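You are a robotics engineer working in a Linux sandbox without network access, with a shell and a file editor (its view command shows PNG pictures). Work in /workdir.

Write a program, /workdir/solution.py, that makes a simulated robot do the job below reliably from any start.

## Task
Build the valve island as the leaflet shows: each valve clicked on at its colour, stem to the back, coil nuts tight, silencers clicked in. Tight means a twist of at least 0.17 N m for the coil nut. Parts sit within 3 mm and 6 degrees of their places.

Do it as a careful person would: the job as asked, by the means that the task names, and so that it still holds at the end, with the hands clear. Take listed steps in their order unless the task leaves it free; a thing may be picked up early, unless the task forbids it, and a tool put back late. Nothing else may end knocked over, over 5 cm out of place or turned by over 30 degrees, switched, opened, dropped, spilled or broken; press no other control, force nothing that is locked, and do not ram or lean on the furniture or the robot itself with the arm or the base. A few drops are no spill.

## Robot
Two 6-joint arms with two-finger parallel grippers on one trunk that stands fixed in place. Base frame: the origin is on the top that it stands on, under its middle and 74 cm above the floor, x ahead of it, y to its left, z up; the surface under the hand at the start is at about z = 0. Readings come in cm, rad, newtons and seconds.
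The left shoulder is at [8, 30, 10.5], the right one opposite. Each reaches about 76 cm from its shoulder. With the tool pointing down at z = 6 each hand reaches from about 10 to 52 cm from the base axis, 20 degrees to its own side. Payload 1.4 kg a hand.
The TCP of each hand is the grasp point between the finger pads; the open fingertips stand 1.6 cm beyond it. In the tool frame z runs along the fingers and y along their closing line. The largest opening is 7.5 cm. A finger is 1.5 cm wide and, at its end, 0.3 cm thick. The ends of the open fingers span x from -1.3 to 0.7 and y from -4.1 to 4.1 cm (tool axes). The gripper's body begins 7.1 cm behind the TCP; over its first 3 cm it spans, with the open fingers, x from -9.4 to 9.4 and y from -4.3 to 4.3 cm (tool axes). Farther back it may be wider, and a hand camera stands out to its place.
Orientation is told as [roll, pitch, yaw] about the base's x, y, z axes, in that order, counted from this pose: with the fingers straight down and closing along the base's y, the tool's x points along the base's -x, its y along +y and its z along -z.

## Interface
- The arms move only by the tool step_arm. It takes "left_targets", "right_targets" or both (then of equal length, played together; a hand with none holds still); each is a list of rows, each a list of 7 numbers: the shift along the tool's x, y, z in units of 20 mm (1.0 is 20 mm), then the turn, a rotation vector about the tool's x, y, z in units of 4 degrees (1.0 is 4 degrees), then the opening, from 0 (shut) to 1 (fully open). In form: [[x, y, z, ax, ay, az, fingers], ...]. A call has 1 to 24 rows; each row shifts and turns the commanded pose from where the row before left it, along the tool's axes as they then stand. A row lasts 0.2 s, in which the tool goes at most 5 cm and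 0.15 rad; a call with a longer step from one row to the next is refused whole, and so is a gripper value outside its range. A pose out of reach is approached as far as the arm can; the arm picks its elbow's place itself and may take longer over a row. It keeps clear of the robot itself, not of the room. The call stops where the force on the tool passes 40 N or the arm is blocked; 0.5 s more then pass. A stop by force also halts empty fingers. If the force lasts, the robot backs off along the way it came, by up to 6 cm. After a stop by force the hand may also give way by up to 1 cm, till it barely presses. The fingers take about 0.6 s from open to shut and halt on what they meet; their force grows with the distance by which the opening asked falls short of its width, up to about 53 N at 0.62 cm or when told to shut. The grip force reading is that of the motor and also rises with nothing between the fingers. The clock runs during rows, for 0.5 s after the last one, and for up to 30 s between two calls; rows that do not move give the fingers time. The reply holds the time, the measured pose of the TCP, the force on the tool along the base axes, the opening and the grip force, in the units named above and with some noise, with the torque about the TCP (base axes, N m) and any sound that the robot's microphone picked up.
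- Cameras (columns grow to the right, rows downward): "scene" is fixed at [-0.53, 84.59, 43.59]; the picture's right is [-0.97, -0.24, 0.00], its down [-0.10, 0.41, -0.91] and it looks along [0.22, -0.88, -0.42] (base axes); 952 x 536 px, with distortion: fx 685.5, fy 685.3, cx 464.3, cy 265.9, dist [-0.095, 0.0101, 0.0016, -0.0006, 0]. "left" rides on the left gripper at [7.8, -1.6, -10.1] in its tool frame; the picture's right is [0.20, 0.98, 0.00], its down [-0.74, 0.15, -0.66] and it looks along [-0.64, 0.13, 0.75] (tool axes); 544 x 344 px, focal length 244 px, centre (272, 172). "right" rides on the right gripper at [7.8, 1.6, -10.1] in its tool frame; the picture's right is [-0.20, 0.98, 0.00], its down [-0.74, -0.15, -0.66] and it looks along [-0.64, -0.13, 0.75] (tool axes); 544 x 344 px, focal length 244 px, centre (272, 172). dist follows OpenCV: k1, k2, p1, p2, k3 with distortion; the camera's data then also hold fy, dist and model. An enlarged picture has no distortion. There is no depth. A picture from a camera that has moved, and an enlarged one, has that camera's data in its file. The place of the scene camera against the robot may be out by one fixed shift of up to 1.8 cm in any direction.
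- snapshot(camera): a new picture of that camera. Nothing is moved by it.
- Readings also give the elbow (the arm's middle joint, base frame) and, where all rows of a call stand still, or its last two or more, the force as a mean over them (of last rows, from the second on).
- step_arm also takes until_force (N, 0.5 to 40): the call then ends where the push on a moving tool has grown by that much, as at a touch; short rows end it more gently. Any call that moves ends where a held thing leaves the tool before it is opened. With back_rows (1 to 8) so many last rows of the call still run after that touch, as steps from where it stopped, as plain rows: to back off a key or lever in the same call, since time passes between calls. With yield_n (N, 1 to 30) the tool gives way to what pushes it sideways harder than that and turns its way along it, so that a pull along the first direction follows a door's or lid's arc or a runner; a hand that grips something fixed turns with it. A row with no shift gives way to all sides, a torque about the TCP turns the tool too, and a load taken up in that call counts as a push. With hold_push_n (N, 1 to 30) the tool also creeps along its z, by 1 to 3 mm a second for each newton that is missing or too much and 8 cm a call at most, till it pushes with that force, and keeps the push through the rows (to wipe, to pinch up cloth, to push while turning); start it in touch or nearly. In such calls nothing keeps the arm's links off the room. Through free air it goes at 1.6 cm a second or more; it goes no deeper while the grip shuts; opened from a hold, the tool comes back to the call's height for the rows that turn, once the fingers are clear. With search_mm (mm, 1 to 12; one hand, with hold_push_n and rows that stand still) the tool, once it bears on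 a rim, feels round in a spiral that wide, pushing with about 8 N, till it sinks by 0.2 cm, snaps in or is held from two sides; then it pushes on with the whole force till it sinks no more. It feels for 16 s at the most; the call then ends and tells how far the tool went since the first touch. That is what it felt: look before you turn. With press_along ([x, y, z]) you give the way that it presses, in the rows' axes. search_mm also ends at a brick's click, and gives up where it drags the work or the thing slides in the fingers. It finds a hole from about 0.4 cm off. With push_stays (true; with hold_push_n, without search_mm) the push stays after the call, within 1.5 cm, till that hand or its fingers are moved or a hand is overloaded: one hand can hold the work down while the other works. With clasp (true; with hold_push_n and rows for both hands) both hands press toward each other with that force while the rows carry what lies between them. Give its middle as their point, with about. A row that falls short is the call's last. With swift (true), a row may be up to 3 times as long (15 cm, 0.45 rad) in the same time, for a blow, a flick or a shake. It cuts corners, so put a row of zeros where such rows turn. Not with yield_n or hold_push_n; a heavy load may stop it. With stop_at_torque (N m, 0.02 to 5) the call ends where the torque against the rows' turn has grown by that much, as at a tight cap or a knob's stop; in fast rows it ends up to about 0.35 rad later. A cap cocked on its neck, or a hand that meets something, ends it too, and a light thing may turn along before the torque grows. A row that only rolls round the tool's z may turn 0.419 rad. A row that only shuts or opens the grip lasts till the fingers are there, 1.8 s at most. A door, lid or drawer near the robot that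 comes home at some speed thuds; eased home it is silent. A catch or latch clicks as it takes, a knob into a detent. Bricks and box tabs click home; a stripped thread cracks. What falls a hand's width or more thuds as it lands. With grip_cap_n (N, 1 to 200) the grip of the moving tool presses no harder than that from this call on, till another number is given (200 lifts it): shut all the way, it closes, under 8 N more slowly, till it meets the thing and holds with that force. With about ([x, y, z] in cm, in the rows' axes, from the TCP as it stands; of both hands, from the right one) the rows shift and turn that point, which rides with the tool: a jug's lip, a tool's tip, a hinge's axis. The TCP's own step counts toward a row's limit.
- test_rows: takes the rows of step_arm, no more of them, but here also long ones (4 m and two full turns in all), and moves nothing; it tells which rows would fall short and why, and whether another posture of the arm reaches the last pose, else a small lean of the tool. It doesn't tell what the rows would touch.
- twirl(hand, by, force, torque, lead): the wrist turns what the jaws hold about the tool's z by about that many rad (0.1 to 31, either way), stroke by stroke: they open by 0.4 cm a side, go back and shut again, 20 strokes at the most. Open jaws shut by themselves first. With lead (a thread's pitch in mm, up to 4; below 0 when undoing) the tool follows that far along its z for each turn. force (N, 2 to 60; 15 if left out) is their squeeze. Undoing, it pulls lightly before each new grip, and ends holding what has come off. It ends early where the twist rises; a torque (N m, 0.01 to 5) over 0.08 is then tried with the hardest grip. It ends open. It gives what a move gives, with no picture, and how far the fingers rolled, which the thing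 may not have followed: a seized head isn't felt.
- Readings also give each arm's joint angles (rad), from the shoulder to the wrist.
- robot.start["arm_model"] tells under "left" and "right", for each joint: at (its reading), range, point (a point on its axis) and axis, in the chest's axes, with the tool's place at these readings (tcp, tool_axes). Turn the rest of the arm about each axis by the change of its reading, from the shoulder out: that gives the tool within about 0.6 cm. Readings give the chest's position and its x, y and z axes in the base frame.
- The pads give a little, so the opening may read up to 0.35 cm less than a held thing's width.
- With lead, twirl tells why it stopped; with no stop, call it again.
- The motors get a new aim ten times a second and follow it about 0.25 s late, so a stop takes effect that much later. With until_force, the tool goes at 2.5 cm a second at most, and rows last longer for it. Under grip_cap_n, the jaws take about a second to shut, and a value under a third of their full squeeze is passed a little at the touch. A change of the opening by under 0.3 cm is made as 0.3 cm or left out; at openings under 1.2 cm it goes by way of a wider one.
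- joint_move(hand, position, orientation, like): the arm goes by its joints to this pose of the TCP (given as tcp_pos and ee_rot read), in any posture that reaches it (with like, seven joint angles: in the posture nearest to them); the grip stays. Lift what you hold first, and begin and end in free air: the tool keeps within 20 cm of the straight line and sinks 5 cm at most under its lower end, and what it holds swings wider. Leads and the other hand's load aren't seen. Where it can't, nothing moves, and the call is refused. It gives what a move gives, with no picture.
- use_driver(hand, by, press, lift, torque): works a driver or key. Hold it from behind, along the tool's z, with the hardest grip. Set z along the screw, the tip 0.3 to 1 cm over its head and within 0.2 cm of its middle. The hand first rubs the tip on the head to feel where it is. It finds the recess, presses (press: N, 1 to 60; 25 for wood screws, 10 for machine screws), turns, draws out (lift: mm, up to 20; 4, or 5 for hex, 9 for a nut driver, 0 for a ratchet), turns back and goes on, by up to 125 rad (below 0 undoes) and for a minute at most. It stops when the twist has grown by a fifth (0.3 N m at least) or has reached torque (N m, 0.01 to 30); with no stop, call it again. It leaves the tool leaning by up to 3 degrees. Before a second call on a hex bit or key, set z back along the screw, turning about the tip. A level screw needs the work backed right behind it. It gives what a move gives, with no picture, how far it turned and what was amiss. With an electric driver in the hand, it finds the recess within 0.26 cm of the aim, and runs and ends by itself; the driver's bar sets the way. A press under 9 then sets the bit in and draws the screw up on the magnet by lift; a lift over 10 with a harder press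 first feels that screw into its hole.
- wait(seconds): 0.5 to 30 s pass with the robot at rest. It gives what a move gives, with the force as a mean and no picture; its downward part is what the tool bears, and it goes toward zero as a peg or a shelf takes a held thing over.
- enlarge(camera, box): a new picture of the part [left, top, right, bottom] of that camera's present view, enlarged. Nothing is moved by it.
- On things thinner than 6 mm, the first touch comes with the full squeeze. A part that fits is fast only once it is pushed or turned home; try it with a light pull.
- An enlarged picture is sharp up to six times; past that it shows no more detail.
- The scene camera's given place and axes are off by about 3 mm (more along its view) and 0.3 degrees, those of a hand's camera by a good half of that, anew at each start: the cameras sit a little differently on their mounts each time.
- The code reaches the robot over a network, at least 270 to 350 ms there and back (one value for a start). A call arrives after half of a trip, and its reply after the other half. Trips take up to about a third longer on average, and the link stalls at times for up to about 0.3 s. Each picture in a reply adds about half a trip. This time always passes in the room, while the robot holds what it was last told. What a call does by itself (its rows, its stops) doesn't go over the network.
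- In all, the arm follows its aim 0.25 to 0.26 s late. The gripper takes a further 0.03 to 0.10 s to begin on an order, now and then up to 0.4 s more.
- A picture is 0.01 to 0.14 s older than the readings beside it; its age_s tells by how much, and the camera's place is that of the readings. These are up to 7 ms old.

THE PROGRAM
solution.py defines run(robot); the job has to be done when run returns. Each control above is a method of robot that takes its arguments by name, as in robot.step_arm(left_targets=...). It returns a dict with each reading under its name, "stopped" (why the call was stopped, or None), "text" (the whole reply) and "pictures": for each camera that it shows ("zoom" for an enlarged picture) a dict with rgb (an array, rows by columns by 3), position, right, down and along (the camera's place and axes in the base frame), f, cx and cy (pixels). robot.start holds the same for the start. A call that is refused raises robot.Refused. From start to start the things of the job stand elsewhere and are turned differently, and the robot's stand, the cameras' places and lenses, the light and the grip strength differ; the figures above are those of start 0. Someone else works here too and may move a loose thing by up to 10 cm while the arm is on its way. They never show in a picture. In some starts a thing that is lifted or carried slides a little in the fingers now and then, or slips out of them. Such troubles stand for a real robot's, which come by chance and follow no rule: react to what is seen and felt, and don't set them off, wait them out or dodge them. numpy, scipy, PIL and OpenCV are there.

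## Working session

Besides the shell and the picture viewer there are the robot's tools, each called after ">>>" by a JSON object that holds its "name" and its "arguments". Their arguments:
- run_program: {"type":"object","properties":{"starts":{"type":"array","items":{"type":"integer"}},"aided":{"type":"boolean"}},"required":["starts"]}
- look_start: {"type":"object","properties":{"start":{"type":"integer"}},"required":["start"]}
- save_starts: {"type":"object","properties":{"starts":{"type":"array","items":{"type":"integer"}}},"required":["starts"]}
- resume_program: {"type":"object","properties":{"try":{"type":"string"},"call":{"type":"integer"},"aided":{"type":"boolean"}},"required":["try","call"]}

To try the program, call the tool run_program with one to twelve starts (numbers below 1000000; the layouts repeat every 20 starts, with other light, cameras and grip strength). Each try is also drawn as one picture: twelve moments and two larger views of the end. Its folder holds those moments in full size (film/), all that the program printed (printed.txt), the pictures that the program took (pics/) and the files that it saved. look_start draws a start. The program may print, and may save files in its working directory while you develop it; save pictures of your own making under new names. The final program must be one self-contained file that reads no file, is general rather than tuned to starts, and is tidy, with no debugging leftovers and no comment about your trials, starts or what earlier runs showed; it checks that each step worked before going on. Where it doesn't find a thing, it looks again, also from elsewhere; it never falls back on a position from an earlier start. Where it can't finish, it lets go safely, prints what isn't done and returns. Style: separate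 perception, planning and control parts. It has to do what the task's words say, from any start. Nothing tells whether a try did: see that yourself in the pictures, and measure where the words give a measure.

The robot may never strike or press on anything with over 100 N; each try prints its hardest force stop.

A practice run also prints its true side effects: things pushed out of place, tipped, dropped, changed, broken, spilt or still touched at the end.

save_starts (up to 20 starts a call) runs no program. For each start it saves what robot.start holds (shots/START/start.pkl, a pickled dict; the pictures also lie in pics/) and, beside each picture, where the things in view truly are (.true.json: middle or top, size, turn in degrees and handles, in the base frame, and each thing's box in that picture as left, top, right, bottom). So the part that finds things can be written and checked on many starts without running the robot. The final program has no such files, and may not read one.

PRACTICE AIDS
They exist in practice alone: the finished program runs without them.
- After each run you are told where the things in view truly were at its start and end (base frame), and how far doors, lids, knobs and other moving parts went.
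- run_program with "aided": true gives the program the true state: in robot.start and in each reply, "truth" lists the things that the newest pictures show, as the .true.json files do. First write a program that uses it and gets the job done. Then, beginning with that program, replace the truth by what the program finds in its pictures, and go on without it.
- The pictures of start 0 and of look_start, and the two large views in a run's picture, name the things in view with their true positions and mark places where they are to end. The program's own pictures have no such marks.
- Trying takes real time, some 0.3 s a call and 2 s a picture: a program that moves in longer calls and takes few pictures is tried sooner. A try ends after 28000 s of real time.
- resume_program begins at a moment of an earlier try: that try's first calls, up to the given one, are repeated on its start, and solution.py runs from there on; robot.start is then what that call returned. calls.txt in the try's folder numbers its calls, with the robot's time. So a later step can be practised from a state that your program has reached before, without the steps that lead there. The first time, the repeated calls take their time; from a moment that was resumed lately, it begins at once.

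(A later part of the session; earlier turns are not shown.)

>>> {"name": "resume_program", "arguments": {"try": "026_start10", "call": 763, "aided": true}}

```text
start 10: the program crashed; ended at 2206 s after 162 calls; force stops 0; side effects: none; picture: runs/027_start10/film.png
truly, at the start (base frame, cm): black gasket middle [43.2, 18.8, 1.6], turned -90.0 degrees; solenoid coil middle [11.4, -9.3, 1.4], turned -30.0 degrees; black gasket middle [43.2, 12.8, 1.6], turned -90.0 degrees; solenoid coil middle [30.1, -11.6, 1.4], turned 71.0 degrees; black gasket middle [43.2, 6.8, 1.6], turned -90.0 degrees; solenoid coil middle [36.2, -5.1, 1.4], turned 145.0 degrees; red valve middle [33.1, 7.1, 1.6], turned 32.0 degrees; coil nut middle [17.2, 10.6, 0.7], turned 7.0 degrees; yellow valve middle [26.0, 27.3, 3.4], turned -64.0 degrees; coil nut middle [36.5, 22.5, 0.7], turned -172.0 degrees; blue valve middle [34.2, 15.8, 3.4], turned -81.0 degrees; coil nut middle [34.6, 29.4, 0.7], turned 117.0 degrees; silencer middle [43.2, 0.8, 2.9], turned -90.0 degrees; silencer middle [37.6, -14.6, 0.9], turned -110.0 degrees; new element middle [20.7, -29.0, 1.7], turned -90.0 degrees; filter bowl middle [20.7, -42.0, 8.2], turned -90.0 degrees
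truly, at the end (base frame, cm): black gasket middle [24.2, 2.0, 2.8], turned -90.0 degrees; solenoid coil middle [25.2, 2.0, 7.4], turned -91.0 degrees; black gasket middle [24.2, 13.6, 2.8], turned -90.0 degrees; solenoid coil middle [25.2, 7.8, 7.4], turned -90.0 degrees; black gasket middle [24.2, 7.8, 2.8], turned -91.0 degrees; solenoid coil middle [25.2, 13.6, 7.4], turned -91.0 degrees; red valve middle [24.2, 13.6, 6.4], turned -91.0 degrees; coil nut middle [25.2, 13.6, 9.4], turned -174.0 degrees; yellow valve middle [24.2, 7.8, 6.4], turned -91.0 degrees; coil nut middle [25.2, 2.0, 9.4], turned 141.0 degrees; blue valve middle [24.2, 2.0, 6.4], turned -91.0 degrees; coil nut middle [25.2, 7.8, 9.4], turned -50.0 degrees; silencer middle [24.2, 18.6, 3.7], turned -150.0 degrees; silencer middle [37.6, -14.6, 0.9], turned -110.0 degrees; new element middle [20.7, -29.0, 1.7], turned -90.0 degrees; valve head body middle [24.9, 55.0, 3.3], turned -90.0 degrees
Traceback (most recent call last):
  File "solution.py", line 2560, in run
    job.build()
    ~~~~~~~~~^^
  File "solution.py", line 2474, in build
    self.persist(self.install, kind, left)
    ~~~~~~~~~~~~^^^^^^^^^^^^^^^^^^^^^^^^^^
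  File "solution.py", line 2428, in persist
    raise Trouble(reason)
<run_path>.Trouble: the silencer is not where it was
```

```bash
cd /workdir; cat runs/027*/log.txt | cut -c1-200; tail -5 runs/027*/printed.txt
```

```text
[0 c763 p104] STATE survey
[1764 c765 p105] take coil nut left shift [0.09 0.12 0.  ] tilt 0 open 4.4 q 0.83 TRUTH [36.5, 22.5, 0.7] yaw -172.0 tilt 0 err [-0.06  0.21 -0.07] -> -5.8
[1769 c768 p105]   at grasp [0.1  0.01 0.1 ] width 2.14 2.4 53.0
[1772 c770 p106]   grip q 0.86 share 0.94 [0.12 0.07 0.21 0.03 0.55 0.  ]
[1776 c772 p107]   grip q 0.90 share 0.94 [0.   0.   0.   0.04 0.51 0.  ]
[1783 c777 p108]   grip q 0.89 share 0.94 [ 0.   -0.    0.02 -0.14  0.    0.  ]
[1783 c777 p108]   over [-0.05 -0.1   1.31 -0.1   0.41  0.  ] TRUTH [25.1, 1.9, 10.7] yaw 159.0 tilt 0 err [0.13 0.18 0.06]
[1795 c783 p108]   entered [ 0.04  0.01  0.59 -0.19 -0.14 -0.  ] [2.2, -2.5, 9.5]
[1806 c788 p109]   grip q 0.86 share 0.95 [-0.01 -0.    0.01 -0.01  0.58  0.  ]
[1806 c788 p109]   started 61 [-0.01 -0.13  0.6 ] TRUTH [25.2, 2.0, 10.0] yaw -13.0 tilt 0 err [0.08 0.04 0.05]
[1812 c792 p110]   off seat coil nut q 0.89 0.89 share 1.00 [ 0.05 -0.03  0.56  0.46  0.43 -0.02] TRUTH [25.2, 2.0, 10.0] yaw -13.0 tilt 0 err [0.15 0.14 0.01]
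[1838 c799 p111]    twist 0.07 False 0.85 lead -0.023 2.16
[1842 c800 p111]    twist 0.06 False 1.14 lead -0.020 2.16
[1862 c805 p111]    twist 0.06 False 1.50 lead -0.020 2.15
[1867 c806 p111]    twist 0.05 False 1.79 lead -0.025 2.14
[1887 c811 p111]    twist 0.07 False 2.16 lead -0.019 2.16
[1892 c812 p111]    twist 0.07 False 2.44 lead -0.019 2.14
[1912 c817 p111]    twist 0.05 False 2.81 lead -0.018 2.16
[1916 c818 p111]    twist 0.11 False 3.10 lead -0.016 2.16
[1937 c823 p111]    twist 0.07 False 3.46 lead -0.021 2.15
[1941 c824 p111]    twist 0.07 False 3.75 lead -0.016 2.14
[1962 c829 p111]    twist 0.09 False 4.11 lead -0.016 2.16
[1966 c830 p111]    twist 0.08 False 4.40 lead -0.015 2.14
[1988 c835 p111]    twist 0.06 False 4.77 lead -0.009 2.14
[1992 c836 p111]    twist 0.10 False 5.05 lead -0.013 2.14
[2013 c841 p111]    twist 0.07 False 5.42 lead -0.008 2.14
[2015 c842 p111]    twist 0.08 False 5.51 lead -0.011 2.14
[2018 c843 p111]    twist 0.07 False 5.61 lead -0.017 2.14
[2020 c844 p111]    twist 0.08 False 5.71 lead -0.009 2.14
[2038 c849 p111]    twist 0.02 False 5.80 lead -0.009 2.18
[2040 c850 p111]    twist 0.06 False 5.90 lead -0.009 2.14
[2043 c851 p111]    twist 0.06 False 5.99 lead -0.012 2.14
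[2045 c852 p111]    twist 0.08 False 6.09 lead -0.009 2.14
[2048 c853 p111]    twist 0.12 False 6.18 lead -0.012 2.14
[2050 c854 p111]    twist 0.26 True 6.28 lead -0.029 2.14
[2053 c856 p111]    twist 0.33 True 6.29 lead -0.035 2.11
[2054 c857 p111]    twist 0.35 True 6.29 lead -0.038 2.11
[2055 c858 p111]    twist 0.41 True 6.30 lead -0.038 2.11
[2057 c859 p111]    twist 0.43 True 6.31 lead -0.049 2.12
[2062 c862 p111] tighten left 83 True [0.0, 0.0, np.float64(0.26), np.float64(0.27999999999999997), np.float64(0.33999999999999997), np.float64(0.36)] 6.310493493593651
[2062 c863 p112]   off seat coil nut q 0.86 0.86 share 1.00 [ 0.02 -0.03 -0.    0.2   0.09  0.  ] TRUTH [25.2, 2.0, 9.4] yaw 141.0 tilt 0 err [0.11 0.14 0.05]
[2062 c863 p112] STATE p12
[2067 c865 p113] take silencer left shift [ 0.22 -0.11 -0.04] tilt 6 open 3.8 q 0.85 TRUTH [43.2, 0.8, 2.9] yaw -90.0 tilt 0 err [ 0.19  0.11 -0.06] -> 10.85
[2067 c865 p113] TROUBLE the silencer has moved
[2082 c869 p114] take silencer left shift [-0.05 -0.05 -0.02] tilt 7 open 3.8 q 0.79 TRUTH [43.2, 0.8, 2.9] yaw -90.0 tilt 0 err [ 0.12  0.12 -0.08] -> 10.85
[2091 c873 p114]   at grasp [-0.05  0.02 -0.15] width 1.66 1.8 53.6
[2095 c875 p115]   grip q 0.82 share 0.97 [ 0.01  0.1   0.11  0.08 -1.08  0.02]
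[2100 c877 p116]   grip q 0.80 share 0.97 [-0.02  0.   -0.01 -0.   -0.02  0.  ]
[2105 c880 p117]   grip q 0.81 share 0.97 [-0.    0.01 -0.02 -0.11  0.05 -0.02]
[2105 c880 p117]   over [-0.11  0.21  1.77  0.55 -0.15  0.  ] TRUTH [24.2, 18.8, 5.7] yaw -149.0 tilt 2 err [ 0.25  0.22 -0.23]
[2116 c886 p117]   entered [ 0.06  0.27  0.46  0.51  0.27 -0.  ] [0.2, 0.1, 1.4]
[2118 c887 p117]    push 10 [ 0.29  0.07 -0.24] [3.3, -0.7, 12.1] False
[2120 c888 p117]    push 13 [ 0.29  0.04 -0.27] [2.1, -0.1, 13.9] False
[2122 c889 p117]    TEXT heard: snap
[2122 c889 p117]    push 16 [ 0.28  0.05 -0.4 ] [1.6, -0.7, 17.2] True
[2129 c893 p118]   off seat silencer q 0.88 0.87 share 0.99 [ 0.06 -0.   -0.13  0.54 -1.01  0.09] TRUTH [24.2, 18.6, 3.7] yaw -150.0 tilt 0 err [ 0.14  0.23 -0.13]
[2129 c893 p118] STATE p13
[2144 c897 p119] locate failed 0.45 0.99 [ 37.24 -15.71   0.92] TRUTH [37.6, -14.6, 0.9] yaw -110.0 tilt 91 err [-0.03 -0.22  0.02]
[2144 c897 p119] TROUBLE the silencer is not where it was
[2149 c899 p120] find silencer [ 37.24 -15.71   0.  ] 1 0
[2154 c901 p121] locate failed 0.53 1.00 [ 37.15 -15.95   0.93] TRUTH [37.6, -14.6, 0.9] yaw -110.0 tilt 91 err [-0.13 -0.46  0.03]
[2154 c901 p121] TROUBLE the silencer is not where it was
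[2158 c903 p122] find silencer [ 37.15 -15.95   0.  ] 1 0
[2162 c905 p123] locate failed 0.52 0.99 [ 36.99 -15.57   0.91] TRUTH [37.6, -14.6, 0.9] yaw -110.0 tilt 91 err [-0.28 -0.08  0.01]
[2162 c905 p123] TROUBLE the silencer is not where it was
[2167 c907 p124] find silencer [ 36.99 -15.57   0.  ] 1 0
[2171 c909 p125] locate failed 0.50 0.99 [ 36.98 -15.6    0.91] TRUTH [37.6, -14.6, 0.9] yaw -110.0 tilt 91 err [-0.28 -0.12  0.01]
[2171 c909 p125] TROUBLE the silencer is not where it was
[2175 c911 p126] find silencer [ 36.98 -15.6    0.  ] 1 0
[2180 c913 p127] locate failed 0.52 0.99 [ 37.02 -15.63   0.91] TRUTH [37.6, -14.6, 0.9] yaw -110.0 tilt 91 err [-0.25 -0.14  0.01]
[2180 c913 p127] TROUBLE the silencer is not where it was
[2184 c915 p128] find silencer [ 37.02 -15.63   0.  ] 1 0
[2189 c917 p129] locate failed 0.53 0.99 [ 37.14 -15.51   0.91] TRUTH [37.6, -14.6, 0.9] yaw -110.0 tilt 91 err [-0.13 -0.02  0.01]
[2189 c917 p129] TROUBLE the silencer is not where it was
[2192 c919 p130] find silencer [ 37.14 -15.51   0.  ] 1 0
[2196 c921 p131] locate failed 0.54 0.99 [ 36.93 -15.59   0.92] TRUTH [37.6, -14.6, 0.9] yaw -110.0 tilt 91 err [-0.34 -0.09  0.02]
[2196 c921 p131] TROUBLE the silencer is not where it was
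[2200 c923 p132] find silencer [ 36.93 -15.59   0.  ] 1 0
[2205 c925 p133] locate failed 0.52 0.99 [ 37.16 -15.58   0.91] TRUTH [37.6, -14.6, 0.9] yaw -110.0 tilt 91 err [-0.11 -0.09  0.01]
[2205 c925 p133] TROUBLE the silencer is not where it was
    self.persist(self.install, kind, left)
    ~~~~~~~~~~~~^^^^^^^^^^^^^^^^^^^^^^^^^^
  File "solution.py", line 2428, in persist
    raise Trouble(reason)
<run_path>.Trouble: the silencer is not where it was
```

```bash
cd /workdir; ls; wc -l src/*; cat dev/build.sh dev/rb.sh dev/m.sh; cat dev/logp.py dev/e8.py
```

```text
__pycache__
dev
layouts.txt
pics
runs
shots
solution.py
src
start0
v
   293 src/a_geometry.py
   139 src/b_models.py
   235 src/c_vision.py
   203 src/d_detect.py
   279 src/e_scene.py
   178 src/f_kinematics.py
   405 src/g_planning.py
   172 src/h_control.py
   241 src/i_skills.py
   248 src/j_fitting.py
    88 src/k_job.py
  2481 total
#!/bin/bash
# build.sh: final program.  build.sh extra...: development program with logging and extras
cd /workdir
if [ $# -eq 0 ]; then cat src/[a-z]_*.py | grep -v '#dev$' > solution.py; else cat src/[a-z]_*.py "$@" > solution.py; fi
python -m py_compile solution.py
#!/bin/bash
# rb.sh run state extra.py : build a resuming program
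cd /workdir;d=$(ls -d runs/$1*|head -1)
python - $d/state_$2.pkl <<'P' > /tmp/state.py
import sys,zlib,base64,pickle
b=open(sys.argv[1],'rb').read();print('import zlib,base64\nSTATE_DATA=zlib.decompress(base64.b64decode(%r))'%base64.b64encode(zlib.compress(b)));print(sys.argv[1],'call',pickle.loads(b)['calls'],file=sys.stderr)
P
dev/build.sh dev/logp.py /tmp/state.py dev/$3
#!/bin/bash
# m.sh run cols n1 n2 ... : sheet of fitted pictures
d=$(ls -d /workdir/runs/$1* | head -1); c=$2; shift 2
python - $d $c "$@" <<'P'
import sys,cv2,numpy as np,glob,os
d=sys.argv[1];c=int(sys.argv[2]);ims=[]
for n in sys.argv[3:]:
    f=d+'/f%03d.jpg'%int(n) if n.isdigit() else d+'/'+n
    im=cv2.imread(f)
    if im is None: print('no',f);continue
    cv2.putText(im,n,(3,14),0,.5,(0,0,0),3);cv2.putText(im,n,(3,14),0,.5,(255,255,255),1);ims.append(im)
H=max(i.shape[0] for i in ims);W=max(i.shape[1] for i in ims)
ims=[cv2.copyMakeBorder(i,0,H-i.shape[0],0,W-i.shape[1],0) for i in ims]
while len(ims)%c: ims.append(ims[0]*0)
cv2.imwrite('/workdir/v/a.png',np.vstack([np.hstack(ims[i:i+c]) for i in range(0,len(ims),c)]))
P

import builtins,pickle,time,os
np.set_printoptions(precision=2,suppress=True,linewidth=170)
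_LOG=open('log.txt','w');_T0=time.time();DEV=dict(n=0,truth=[],robot=None,calls=0,time=0)
def log(*a): builtins.print('[%d c%d p%d]'%(DEV['time'],DEV['calls'],DEV['n']),*a,file=_LOG,flush=True)
DUMP=True
_init=Scene.__init__
def _spy_init(self,*a): _init(self,*a);DEV['scene']=self
Scene.__init__=_spy_init
class Spy:
    def __init__(s,r): s._r=r;s.start=r.start;s.Refused=r.Refused;DEV['robot']=s
    def __getattr__(s,n):
        f=getattr(s._r,n)
        def g(**k):
            DEV['calls']+=1;r=f(**k);DEV['time']=r.get('time_s',DEV['time'])
            if r.get('pictures'): DEV['truth']=r.get('truth') or []
            if r.get('stopped'): log('   STOPPED',n,r['stopped'])
            for l in r['text'].split('\n'):
                if n=="twirl" and not l.startswith(("left_","right_","chest","time")) or "heard" in l.lower() or 'click' in l or 'thud' in l or 'reach' in l: log('   TEXT',l[:200])
            return r
        return g
def keep(shot,picture):
    DEV['n']+=1;shot.n=DEV['n'];shot.fits=[];shot.truth=DEV['truth'];shot.picture=picture
_NAMES={'black gasket':'gasket','solenoid coil':'coil'}
def truth_of(part,pose=None):
    c=moved(part.pose if pose is None else pose,part.kind.shape.middle)
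    o=[o for o in DEV['truth'] if _NAMES.get(o['name'],o['name'])==part.kind.name]
    if not o: return ''
    o=min(o,key=lambda o:np.linalg.norm(c-o['centre']))
    return 'TRUTH %s yaw %s tilt %s err %s'%(o['centre'],o['yaw'],o['tilt'],c-o['centre'])
def show(shot,fit,name='manifold'):
    if not hasattr(shot,'n'): return
    if DUMP: pickle.dump(dict(n=shot.n,pic={**shot.picture,'rgb':cv2.imencode('.png',shot.picture['rgb'])[1]},balance=shot.view.balance,camera=shot.camera,tool=shot.tool,width=shot.width,name=name,pose=fit.pose,q=fit.quality,
        colours=DEV['scene'].colours,manifold=DEV['scene'].manifold,parts=[(p.kind.name,p.pose if p.grip is None else shot.tool@p.grip) for p in DEV['scene'].parts]),open('fits.pkl','ab'))
    view=shot.view;shot.fits.append(fit)
    im=np.clip(view.rgb*view.balance,0,255).astype(np.uint8)[:,:,::-1].copy()
    for f in shot.fits:
        e=f.edges
        if e is None: continue
        px=view.project(moved(inverse(e.camera)@f.pose,e.points));w=e.nearest(e.linearised(f.pose)[0],1.5)[1]
        for p,k in zip(px,w): cv2.circle(im,(int((p[0]-.5)*16),int((p[1]-.5)*16)),12,(0,255,0) if k>.4 else (255,0,255),-1,cv2.LINE_AA,4)
    cv2.imwrite('f%03d.jpg'%shot.n,im[::-1,::-1],[1,90])
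def save_state(w,name):
    sc=w.scene
    pickle.dump(dict(calls=DEV['calls'],n=DEV['n'],cal=w.calibration.__dict__|{'chains':{h:c.__dict__ for h,c in w.calibration.chains.items()}},hand=w.arm.hand,last=[(k.name,v) for k,v in sc.last_seen.items()],colours=sc.colours,rack=sc.rack,unseen=np.packbits(sc.clutter.unseen),balance=w.balance,
        parts=[p.__dict__|{'kind':p.kind.name} for p in sc.parts],arms={h:{k:v for k,v in a.__dict__.items() if k in('opening','in_step','aim','q','width')}|{'fr':a.friction.__dict__} for h,a in w.arms.items()},
        lens={h:{k:v for k,v in w.lenses[h].items()} for h in HANDS}),open('state_%s.pkl'%name,'wb'))
    log('STATE',name)
def load_state(w,data):
    c=pickle.loads(data);sc=w.scene
    for h,d in c['cal'].pop('chains').items(): w.calibration.chains[h].__dict__.update(d)
    w.calibration.__dict__.update(c['cal']);sc.colours=c['colours'];sc.manifold_shape=manifold_shape(sc.colours);sc.rack=c['rack']
    sc.clutter.unseen=np.unpackbits(c['unseen'])[:sc.clutter.unseen.size].reshape(sc.clutter.unseen.shape)>0;w.balance=c['balance'];w.lenses=c['lens']
    K={k.name:k for k in NEEDED}
    for d in c['parts']:
        p=Part(K[d['kind']],None,0);m=d.pop('mounted',False);p.__dict__.update(d);p.seat=min(STATIONS,key=lambda y:abs(y-(inverse(sc.manifold)@p.pose)[1,3])) if m else p.seat;p.kind=K[d['kind']];sc.parts.append(p)
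        if p.grip is not None: w.held=p
    for h,d in c['arms'].items(): w.arms[h].friction.__dict__.update(d.pop('fr'));w.arms[h].__dict__.update(d)
    w.arm=w.arms[c.get('hand',max(HANDS,key=lambda h:np.abs(w.arms[h].q-PARKED).max()))];sc.last_seen={K[k]:v for k,v in c.get('last',[])}
    DEV['calls']=c['calls'];DEV['n']=c['n']
def resumed(robot,path):
    import copy
    data=STATE_DATA
    w=Fitter.__new__(Fitter);w.robot=robot=Spy(robot);cal=w.calibration=Calibration.__new__(Calibration);cal.chains={h:Chain.__new__(Chain) for h in HANDS}
    w.scene=Scene(cal);w.random=np.random.default_rng(0);w.held=None;w.arms={}
    for h in HANDS:
        a=w.arms[h]=Arm.__new__(Arm);a.robot=robot;a.hand=h;a.calibration=cal;a.chain=cal.chains[h];a.friction=Friction();a.clicked=False;a.trim=np.eye(4);a.reply=robot.start;a.twist=0
    load_state(w,data);return w
def err(w,arm,seat):
    P=arm.pose@w.held.grip;T=nearest_tool(w.held.kind,seat,w.held.grip,arm.pose)@w.held.grip
    return to_step(inverse(T)@P)*(1,1,1,57,57,57)*([1]*6 if T[0,0]>0 else [-1,-1,1,-1,-1,1])

_run=run
def run(robot):
    if 'STATE_DATA' in globals():
        job=Job.__new__(Job);job.fitter=resumed(robot,'');job.robot=job.fitter.robot;job.scene=job.fitter.scene
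        job.survey=lambda:None
        if 'prepare' in globals(): prepare(job)
        job.build()
    else: _run(Spy(robot))
    log('END')
def prepare(job):
    sc=job.scene
    for p in sc.parts:
        if p.mounted: p.pose=seat_pose(sc,p.kind,p.seat)
```

```bash
cd /workdir; cat src/a_geometry.py src/b_models.py
```

```text
"""Builds the valve island: gaskets, valves, coils, coil nuts and silencers, in the leaflet's order.

The file has these parts: geometry, models of the things, perception, the arms' kinematics,
planning, control and the job itself. Lengths are in cm, angles in rad; a pose is a 4 x 4 matrix.
"""
import collections
import functools
import itertools
import math

import cv2
import numpy as np
from scipy import ndimage
from scipy.spatial import ConvexHull

# ======================================================================================
# Geometry
# ======================================================================================

X, Y, Z = np.eye(3)
CROSS = np.vstack([np.eye(3), -np.eye(3)])
DEG = math.pi / 180


def unit(v):
    return v / (np.linalg.norm(v) + 1e-12)


def wrap(angle):
    return (angle + math.pi) % (2 * math.pi) - math.pi


def rotation(vector):
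    return cv2.Rodrigues(np.array(vector, float))[0]


def rotvec(R):
    axis = np.array([R[2, 1] - R[1, 2], R[0, 2] - R[2, 0], R[1, 0] - R[0, 1]]) / 2
    sine, cosine = np.linalg.norm(axis), (R[0, 0] + R[1, 1] + R[2, 2] - 1) / 2
    if cosine < -0.999:
        return cv2.Rodrigues(np.ascontiguousarray(R))[0].ravel()
    return axis * (math.atan2(sine, cosine) / sine if sine > 1e-9 else 1.0)


def aligning(a, b):
    """The least rotation that takes direction a to direction b."""
    axis = np.cross(a, b)
    return rotation(unit(axis) * math.atan2(np.linalg.norm(axis), a @ b))


def angle_between(a, b):
    return math.atan2(np.linalg.norm(np.cross(a, b)), a @ b)


def frame(p=(0, 0, 0), R=None):
    T = np.eye(4)
    T[:3, 3] = p
    if R is not None:
        T[:3, :3] = R
    return T


def turned(vector):
    return frame(R=rotation(vector))


def shifted(T, shift):
    return frame(T[:3, 3] + shift, T[:3, :3])


def inverse(T):
    return frame(-T[:3, :3].T @ T[:3, 3], T[:3, :3].T)


def moved(T, points):
    return np.asarray(points) @ T[:3, :3].T + T[:3, 3]


def from_step(step):
    """A pose from three shifts and a rotation vector."""
    return frame(step[:3], rotation(step[3:]))


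def to_step(T):
    return np.r_[T[:3, 3], rotvec(T[:3, :3])]


def between(A, B, share):
    turn = rotvec(A[:3, :3].T @ B[:3, :3])
    return frame(A[:3, 3] + share * (B[:3, 3] - A[:3, 3]), A[:3, :3] @ rotation(share * turn))


def separation(A, B):
    """Distance and angle between two poses."""
    step = to_step(inverse(A) @ B)
    return np.linalg.norm(step[:3]), np.linalg.norm(step[3:])


def skew(v):
    return np.array([[0, -v[2], v[1]], [v[2], 0, -v[0]], [-v[1], v[0], 0]])


def adjoint(T):
    """Carries a small step from the frame T to its parent frame."""
    R = T[:3, :3]
    return np.block([[R, skew(T[:3, 3]) @ R], [np.zeros((3, 3)), R]])


def spread(shift, turn):
    """A covariance of small steps from its standard deviations."""
    return np.diag(np.r_[np.broadcast_to(shift, 3), np.broadcast_to(turn, 3)] ** 2.0)


class Solid:
    """A convex solid: what lies behind all its planes and, with a radius, within it of its axis."""

    def __init__(self, material, planes, corners, lines=(), axis=None, rims=(), weight=1.0):
        self.material, self.weight = material, weight
        self.planes = np.array(planes, float)
        self.corners = np.array(corners, float)
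        self.lines, self.axis, self.rims = lines, axis, rims
        self.middle = (self.corners.min(0) + self.corners.max(0)) / 2
        self.reach = np.linalg.norm(self.corners - self.middle, axis=1).max()
        self.side_material = material

    def placed(self, T):
        """The same solid at a pose."""
        normals = self.planes[:, :3] @ T[:3, :3].T
        axis = self.axis and (moved(T, self.axis[0]), T[:3, :3] @ self.axis[1], self.axis[2])
        solid = Solid(self.material, np.c_[normals, self.planes[:, 3] + normals @ T[:3, 3]], moved(T, self.corners),
                      [moved(T, line) for line in self.lines], axis, self.rims, self.weight)
        solid.side_material = self.side_material
        return solid

    def hit(self, origin, rays):
        """Depth and face at which the rays enter; the depth is infinite for a miss."""
        slope = rays @ self.planes[:, :3].T
        slope[np.abs(slope) < 1e-9] = 1e-9
        depth = (self.planes[:, 3] - self.planes[:, :3] @ origin) / slope
        enter = np.where(slope < 0, depth, -np.inf)
        near, face = enter.max(1), enter.argmax(1)
        far = np.where(slope > 0, depth, np.inf).min(1)
        if self.axis is not None:
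            foot, along, radius = self.axis
            offset = origin - foot
            offset = offset - (offset @ along) * along
            across = rays - np.outer(rays @ along, along)
            a, b = (across ** 2).sum(1) + 1e-12, across @ offset
            root = b * b - a * (offset @ offset - radius ** 2)
            half = np.sqrt(np.maximum(root, 0))
            side = np.where(root > 0, (-b - half) / a, np.inf)
            face = np.where(side > near, len(self.planes), face)
            near, far = np.maximum(near, side), np.minimum(far, (-b + half) / a)
        return np.where((near < far) & (near > 0), near, np.inf), face

    def face(self, number, R):
        """What a face looks like when the solid is turned by R: metal mirrors the mat unless it faces up."""
        if number == len(self.planes):
            return self.side_material
        if self.material == "metal":
            return "deck" if R[2] @ self.planes[number, :3] > 0.5 else "mirror"
        return self.material

    def distance(self, points):
        """Distance of points from the solid, below zero inside it."""
        beyond = points @ self.planes[:, :3].T - self.planes[:, 3]
        if self.axis is not None:
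            foot, along, radius = self.axis
            offset = points - foot
            beyond = np.c_[beyond, np.linalg.norm(offset - np.outer(offset @ along, along), axis=1) - radius]
        if beyond.shape[1] not in (3, 6):
            return beyond.max(1)
        return np.linalg.norm(np.maximum(beyond, 0), axis=1) + np.minimum(beyond.max(1), 0)

    def outline(self, eye, spacing):
        """Points on the edges that an eye may see, with their tangents."""
        points, tangents, lines = [np.zeros((0, 3))], [np.zeros((0, 3))], list(self.lines)
        if self.axis is not None:
            foot, along, radius = self.axis
            toward = eye - foot - ((eye - foot) @ along) * along
            u = unit(toward)
            v = np.cross(along, u)
            count = max(12, int(2 * math.pi * radius / spacing))
            angle = (np.arange(count)[:, None] + 0.5) * 2 * math.pi / count
            for height in self.rims:
                points.append(foot + height * along + radius * (np.cos(angle) * u + np.sin(angle) * v))
                tangents.append(np.cos(angle) * v - np.sin(angle) * u)
            length = self.planes[0, 3] + self.planes[1, 3]
            cosine = radius / (np.linalg.norm(toward) + 1e-9)
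            if length > 0.2 and cosine < 1:
                for sign in (1, -1):
                    side = foot + radius * (cosine * u + sign * math.sqrt(1 - cosine ** 2) * v)
                    lines.append((side, side + length * along))
        for a, b in lines:
            count = max(1, int(np.linalg.norm(b - a) / spacing))
            points.append(a + (np.arange(count)[:, None] + 0.5) / count * (b - a))
            tangents.append(np.tile(unit(b - a), (count, 1)))
        return np.vstack(points), np.vstack(tangents)

    def skin(self, spacing):
        """Points spread over the solid's surface."""
        hull = ConvexHull(self.corners, qhull_options="QJ")
        points = []
        for a, b, c in self.corners[hull.simplices]:
            n = int(max(np.linalg.norm(b - a), np.linalg.norm(c - a), np.linalg.norm(c - b)) / spacing * 2) + 1
            points += [a + (b - a) * i / n + (c - a) * j / n for i in range(n + 1) for j in range(n + 1 - i)]
        points = np.vstack([self.corners[::1 if self.axis is None else 2], points])
        return points[np.sort(np.unique(np.round(points / spacing), axis=0, return_index=True)[1])]


def box(material, x, y, z, bevel=0.0, weight=1.0):
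    """A box from its extents; a bevel draws its edges in."""
    low, high = np.array([x, y, z], float).T
    planes = [np.r_[s * a, s * (high if s > 0 else low) @ a] for a in (Z, X, Y) for s in (1, -1)]
    corners = np.array(list(itertools.product(x, y, z)), float)
    inner = corners - 0.4 * bevel * np.sign(corners - (low + high) / 2)
    lines = [(inner[i], inner[j]) for i, j in itertools.combinations(range(8), 2)
             if (i ^ j) in (1, 2, 4) and np.linalg.norm(inner[i] - inner[j]) > 0.05]
    flat = int(np.argmin(high - low))
    if (high - low)[flat] < 0.05:
        lines = [(a, b) for a, b in lines if a[flat] > (low + high)[flat] / 2]
    return Solid(material, planes, corners, lines, weight=weight)


def cylinder(material, foot, radius, length, along=Z, rims=(0, 1), weight=1.0, side=None):
    foot, along = np.array(foot, float), np.array(along, float)
    u = unit(np.cross(along, (0.3, 0.5, 0.8)))
    ring = [radius * (math.cos(a) * u + math.sin(a) * np.cross(along, u)) for a in np.arange(16) * math.pi / 8]
    planes = [np.r_[along, along @ foot + length], np.r_[-along, -along @ foot]]
    corners = np.vstack([foot + ring, foot + length * along + ring])
    solid = Solid(material, planes, corners, axis=(foot, along, radius),
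                  rims=[length * r for r in rims], weight=weight)
    solid.side_material = side or material
    return solid


def disc(material, middle, radius, along=Z, weight=1.0):
    """A round mark or the mouth of a hole on a face."""
    return cylinder(material, middle, radius, 0.004, along, rims=(1,), weight=weight)


def polytope(material, corners, lines=()):
    corners = np.array(corners, float)
    planes = np.unique(np.round(ConvexHull(corners).equations, 5), axis=0) * (1, 1, 1, -1)
    return Solid(material, planes, corners, [(corners[i], corners[j]) for i, j in lines])


class Shape:
    """A rigid thing made of solids; marks show in pictures but take up no room."""

    def __init__(self, solids, marks=()):
        self.solids, self.marks = list(solids), list(marks)
        self.visible = self.solids + self.marks
        self.corners = np.vstack([s.corners for s in self.solids])
        self.low, self.high = self.corners.min(0), self.corners.max(0)
        self.middle = (self.low + self.high) / 2
        self.reach = np.linalg.norm(self.corners - self.middle, axis=1).max()

    def skin(self):
        return np.vstack([self.corners[::2]] + [s.skin(1.0) for s in self.solids])

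    def distance(self, points):
        return np.min([s.distance(points) for s in self.solids], axis=0)

    def joined(self, other, T):
        """This shape with another fixed to it at a pose."""
        return Shape(self.solids + [s.placed(T) for s in other.solids], self.marks + [s.placed(T) for s in other.marks])


def cast(bodies, origin, rays):
    """What unit rays meet first among (shape, pose) bodies: depth, body, solid and face numbers."""
    depth = np.full(len(rays), np.inf)
    what = np.full((len(rays), 3), -1)
    for b, (shape, pose) in enumerate(bodies):
        start, local = moved(inverse(pose), origin), rays @ pose[:3, :3]
        for s, solid in enumerate(shape.visible):
            offset = solid.middle - start
            close = np.flatnonzero(offset @ offset - (local @ offset) ** 2 < solid.reach ** 2)
            if len(close):
                found, face = solid.hit(start, local[close])
                nearer = found < depth[close]
                index = close[nearer]
                depth[index], what[index, 0], what[index, 1], what[index, 2] = found[nearer], b, s, face[nearer]
    return depth, what


def materials(bodies, what):
    """The material of each face that cast has met."""
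    _, first, index = np.unique((what + 1) @ (65536, 256, 1), return_index=True, return_inverse=True)
    names = ["none" if body < 0 else bodies[body][0].visible[solid].face(face, bodies[body][1][:3, :3])
             for body, solid, face in what[first]]
    return np.array(names, str)[index]


# ======================================================================================
# Models of the things. Each has its origin at the middle of its foot, z up and x to the back.
# ======================================================================================

COLOURS = ("red", "yellow", "blue")
STATIONS = (5.8, 0.0, -5.8)
PORTS = (10.85, -10.85)
DECK = 2.6
PIN_PITCH, PIN_HEIGHT = 2.1, 1.2
GASKET_HEIGHT = 0.4
VALVE_HEIGHT, STEM_X, STEM_TOP = 3.0, 1.0, 6.7
VALVE_TOP = DECK + GASKET_HEIGHT + VALVE_HEIGHT
COIL_HEIGHT, NUT_HEIGHT = 2.8, 1.3
SPIGOT, SILENCER_HEIGHT = 1.4, 5.0
POSTS, POST_TOP = (6.0, 0.0, -6.0), 1.4
SOCKETS, SOCKET_FLOOR = (-12.0, -17.0), 0.4
LEAFLET_SLOPE = 1.9
FINGER_TIP = 1.6


def manifold_shape(colours):
    solids = [box("metal", (-3.6, 3.6), (-12.4, 12.4), (0, DECK)),
              box("metal", (-1.6, 1.6), (-14.4, 14.4), (0, 0.4), weight=0),
              cylinder("any", (-3.6, PORTS[0], 1.5), 0.8, 2.0, -X, weight=0)]
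    solids += [cylinder("steel", (0, y, 0.4), 0.6, 0.6, weight=0) for y in (13.5, -13.5)]
    marks = [disc("any", (0, y, DECK), 0.65) for y in PORTS]
    for y, colour in zip(STATIONS, colours):
        solids += [cylinder("steel", (x, y, DECK), 0.25, PIN_HEIGHT, weight=0) for x in (-PIN_PITCH, PIN_PITCH)]
        marks += [disc("any", (x, y, DECK), 0.3) for x in (-1, 0, 1)]
        marks += [box(colour, (-3.61, -3.0), (y - 1.5, y + 1.5), (1.1, DECK + 0.01))]
    return Shape(solids, marks)


def valve_shape(colour):
    solids = [box(colour, (-2.8, 2.8), (-1.6, 1.6), (1.0, VALVE_HEIGHT), bevel=0.05),
              box("metal", (-2.8, 2.8), (-1.6, 1.6), (0, 1.0), bevel=0.05),
              cylinder("steel", (STEM_X, 0, VALVE_HEIGHT), 0.45, 2.7, rims=()),
              cylinder("steel", (STEM_X, 0, STEM_TOP - 1), 0.4, 1, rims=(0.97,))]
    for y in (0.8, -0.8):
        solids += [cylinder("any", (-2.0, y, VALVE_HEIGHT), 0.48, 0.35, weight=0),
                   cylinder("any", (-2.0, y, VALVE_HEIGHT + 0.35), 0.42, 0.43, side="black", rims=(1,))]
    return Shape(solids)


def finger_shape(sign):
    """A finger in the tool's frame, with its pad at y = 0."""
    tip = [(x, sign * y, z) for x, y, z in (
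        (0.6, 0, 1.6), (0.6, 0.25, 1.6), (-0.7, 0, 1.6), (-0.7, 0.25, 1.6),
        (0.65, 0, -0.7), (0.65, 0.75, -0.7), (-2.7, 0, -0.7), (-2.7, 0.75, -0.7))]
    blade = tip[4:] + [(x, sign * y, z) for x, y, z in (
        (0.7, 0.3, -6.0), (0.7, 2.3, -6.0), (-5.6, 0.3, -4.0), (-5.6, 1.7, -4.0), (-6, 0.3, -6.0), (-6, 2.3, -6.0))]
    root = [(x, sign * y, z) for y in (0.3, 2.3) for x, z in (
        (0.7, -6.0), (0.7, -7.2), (-5.6, -4.0), (-9.4, -5.6), (-9.4, -7.2))]
    return Shape([polytope("finger", corners) for corners in (tip, blade, root)])


TABLE = Shape([box("mat", (-30, 90), (-120, 120), (-5, 0), weight=0)])
TRUNK = Shape([cylinder("any", (0, 0, 0), 4.8, 6), cylinder("any", (0, 0, 6), 3.5, 60)])
RACK = Shape([box("white", (-2.4, 2.4), (-9.5, 9.5), (0, 0.6)), box("white", (-2.4, 2.4), (-19.5, -9.5), (0, 1.8))]
             + [box("white", (-1.8, 1.8), (y - 0.8, y + 0.8), (0.6, POST_TOP), weight=0) for y in POSTS],
             [disc("any", (0, y, 1.8), 0.6) for y in SOCKETS])
FINGERS = {sign: finger_shape(sign) for sign in (1, -1)}
PALM = Shape([box("finger", (-9.4, 0.8), (-4.3, 4.3), (-9.4, -6.4)),
              box("finger", (-9.3, -7.0), (-2.0, 2.0), (-11.4, -9.4)),
              cylinder("finger", (-4.4, 0, -21), 3.0, 11.6)])


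def hand_bodies(tool, width):
    return [(PALM, tool)] + [(FINGERS[s], tool @ frame(Y * s * width / 2)) for s in (1, -1)]


def spins(count):
    return np.array([turned(Z * 2 * math.pi * k / count) for k in range(count)])


# Where a part belongs on the manifold: x and z, how far above that it first meets its guides, from how far above
# it is let go, the most that the tool may lean, and the push in N that takes it home.
Seat = collections.namedtuple("Seat", "x z entry drop tilt push")


class Kind:
    """A sort of part.

    ways: the turns after which it can rest, each with the yaw after which it looks the same again
    usual: how many of these ways occur unless it has fallen
    alike: the turns about its own z that change nothing
    pinches: where it can be gripped: point, closing axis, width, how far the fingertips may pass the point,
        and how far they may be off to a side
    stored: its height above the table where the rack holds it
    """

    def __init__(self, name, colour, shape, ways, usual, alike, pinches, seat, stored=None):
        self.name, self.colour, self.shape, self.usual, self.stored = name, colour, shape, usual, stored
        self.alike, self.pinches, self.seat = spins(alike), pinches, seat
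        self.round = alike > 4
        self.body = shape.solids[0].middle
        self.rests = [(self._resting(turn), period) for turn, period in ways]

    def seated(self, y, above=0.0):
        """Its pose on the manifold at a station or port."""
        return frame((self.seat.x, y, self.seat.z + above))

    def _resting(self, turn):
        R = rotation(turn)
        return frame(np.r_[-(R @ self.body)[:2], -(self.shape.corners @ R.T)[:, 2].min()], R)


FULL, HALF, QUARTER, UPRIGHT = 2 * math.pi, math.pi, math.pi / 2, np.zeros(3)
GASKET = Kind("gasket", "black",
              Shape([box("black", (-2.8, 2.8), (-1.5, 1.5), (0, GASKET_HEIGHT))],
                    [disc("any", (x, 0, GASKET_HEIGHT), 0.3, weight=0.3) for x in (-PIN_PITCH, -1, 0, 1, PIN_PITCH)]),
              [(UPRIGHT, HALF)], 1, 2, [((0, 0, 0.2), Y, 3.0, (0.1, 0.4), 0)],
              Seat(0, DECK, PIN_HEIGHT, 0.55, 0.45, 0), stored=POST_TOP)
VALVES = {colour: Kind(colour + " valve", colour, valve_shape(colour),
                       [(UPRIGHT, FULL), (X * QUARTER, FULL), (-X * QUARTER, FULL), (Y * QUARTER, FULL), (-Y * QUARTER, FULL)],
                       3, 1, [((0, 0, 1.6), Y, 3.2, (0.6, 1.1), 0), ((0, 0, 1.5), X, 5.6, (0.2, 0.6, 1.1), 0.7)],
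                       Seat(0, DECK + GASKET_HEIGHT, PIN_HEIGHT - GASKET_HEIGHT, 0, 0.3, 33))
          for colour in COLOURS}
COIL = Kind("coil", "black",
            Shape([box("black", (-1.4, 1.4), (-1.4, 1.4), (0, COIL_HEIGHT))],
                  [disc("hole", (0, 0, COIL_HEIGHT), 0.56, weight=0.4), disc("hole", (0, 0, 0), 0.56, -Z, weight=0.4)]),
            [(UPRIGHT, QUARTER), (X * QUARTER, HALF)], 1, 1,
            [((0, 0, 1.4), axis, 2.8, (0.3, 0.9), 0.6) for axis in (X, Y)],
            Seat(STEM_X, VALVE_TOP, STEM_TOP - VALVE_HEIGHT, 0, 0.3, 0))
NUT = Kind("coil nut", "brass",
           Shape([cylinder("polished brass", (0, 0, 0.1), 1.22, NUT_HEIGHT - 0.2, side="knurl", rims=(0,)),
                  cylinder("polished brass", (0, 0, 0), 1.125, NUT_HEIGHT, rims=(1,))],
                 [disc("any", (0, 0, NUT_HEIGHT), 0.48)]),
           [(UPRIGHT, 0), (X * QUARTER, HALF)], 1, 24, [((0, 0, 0.65), Y, 2.4, (0.1, 0.35), 0)],
           Seat(STEM_X, VALVE_TOP + COIL_HEIGHT, STEM_TOP - VALVE_HEIGHT - COIL_HEIGHT, 0, 0.15, 0))
SILENCER = Kind("silencer", "orange",
                Shape([cylinder("orange", (0, 0, SPIGOT + 0.5), 0.9, SILENCER_HEIGHT - SPIGOT - 0.5),
                       cylinder("black", (0, 0, SPIGOT), 0.95, 0.5), cylinder("black", (0, 0, 0), 0.5, SPIGOT)]),
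                [(UPRIGHT, 0), (Y * QUARTER, FULL), (Y * HALF, 0)], 2, 36,
                [((0, 0, 3.5), Y, 1.8, (0.5, 1.1), 0), ((0, 0, 2.5), Z, 5.0, (0.2, 0.6), 0.4)],
                Seat(0, DECK - SPIGOT, SPIGOT, 0, 0.95, 33), stored=SOCKET_FLOOR)
NEEDED = {GASKET: 3, **{kind: 1 for kind in VALVES.values()}, COIL: 3, NUT: 3, SILENCER: 2}
```

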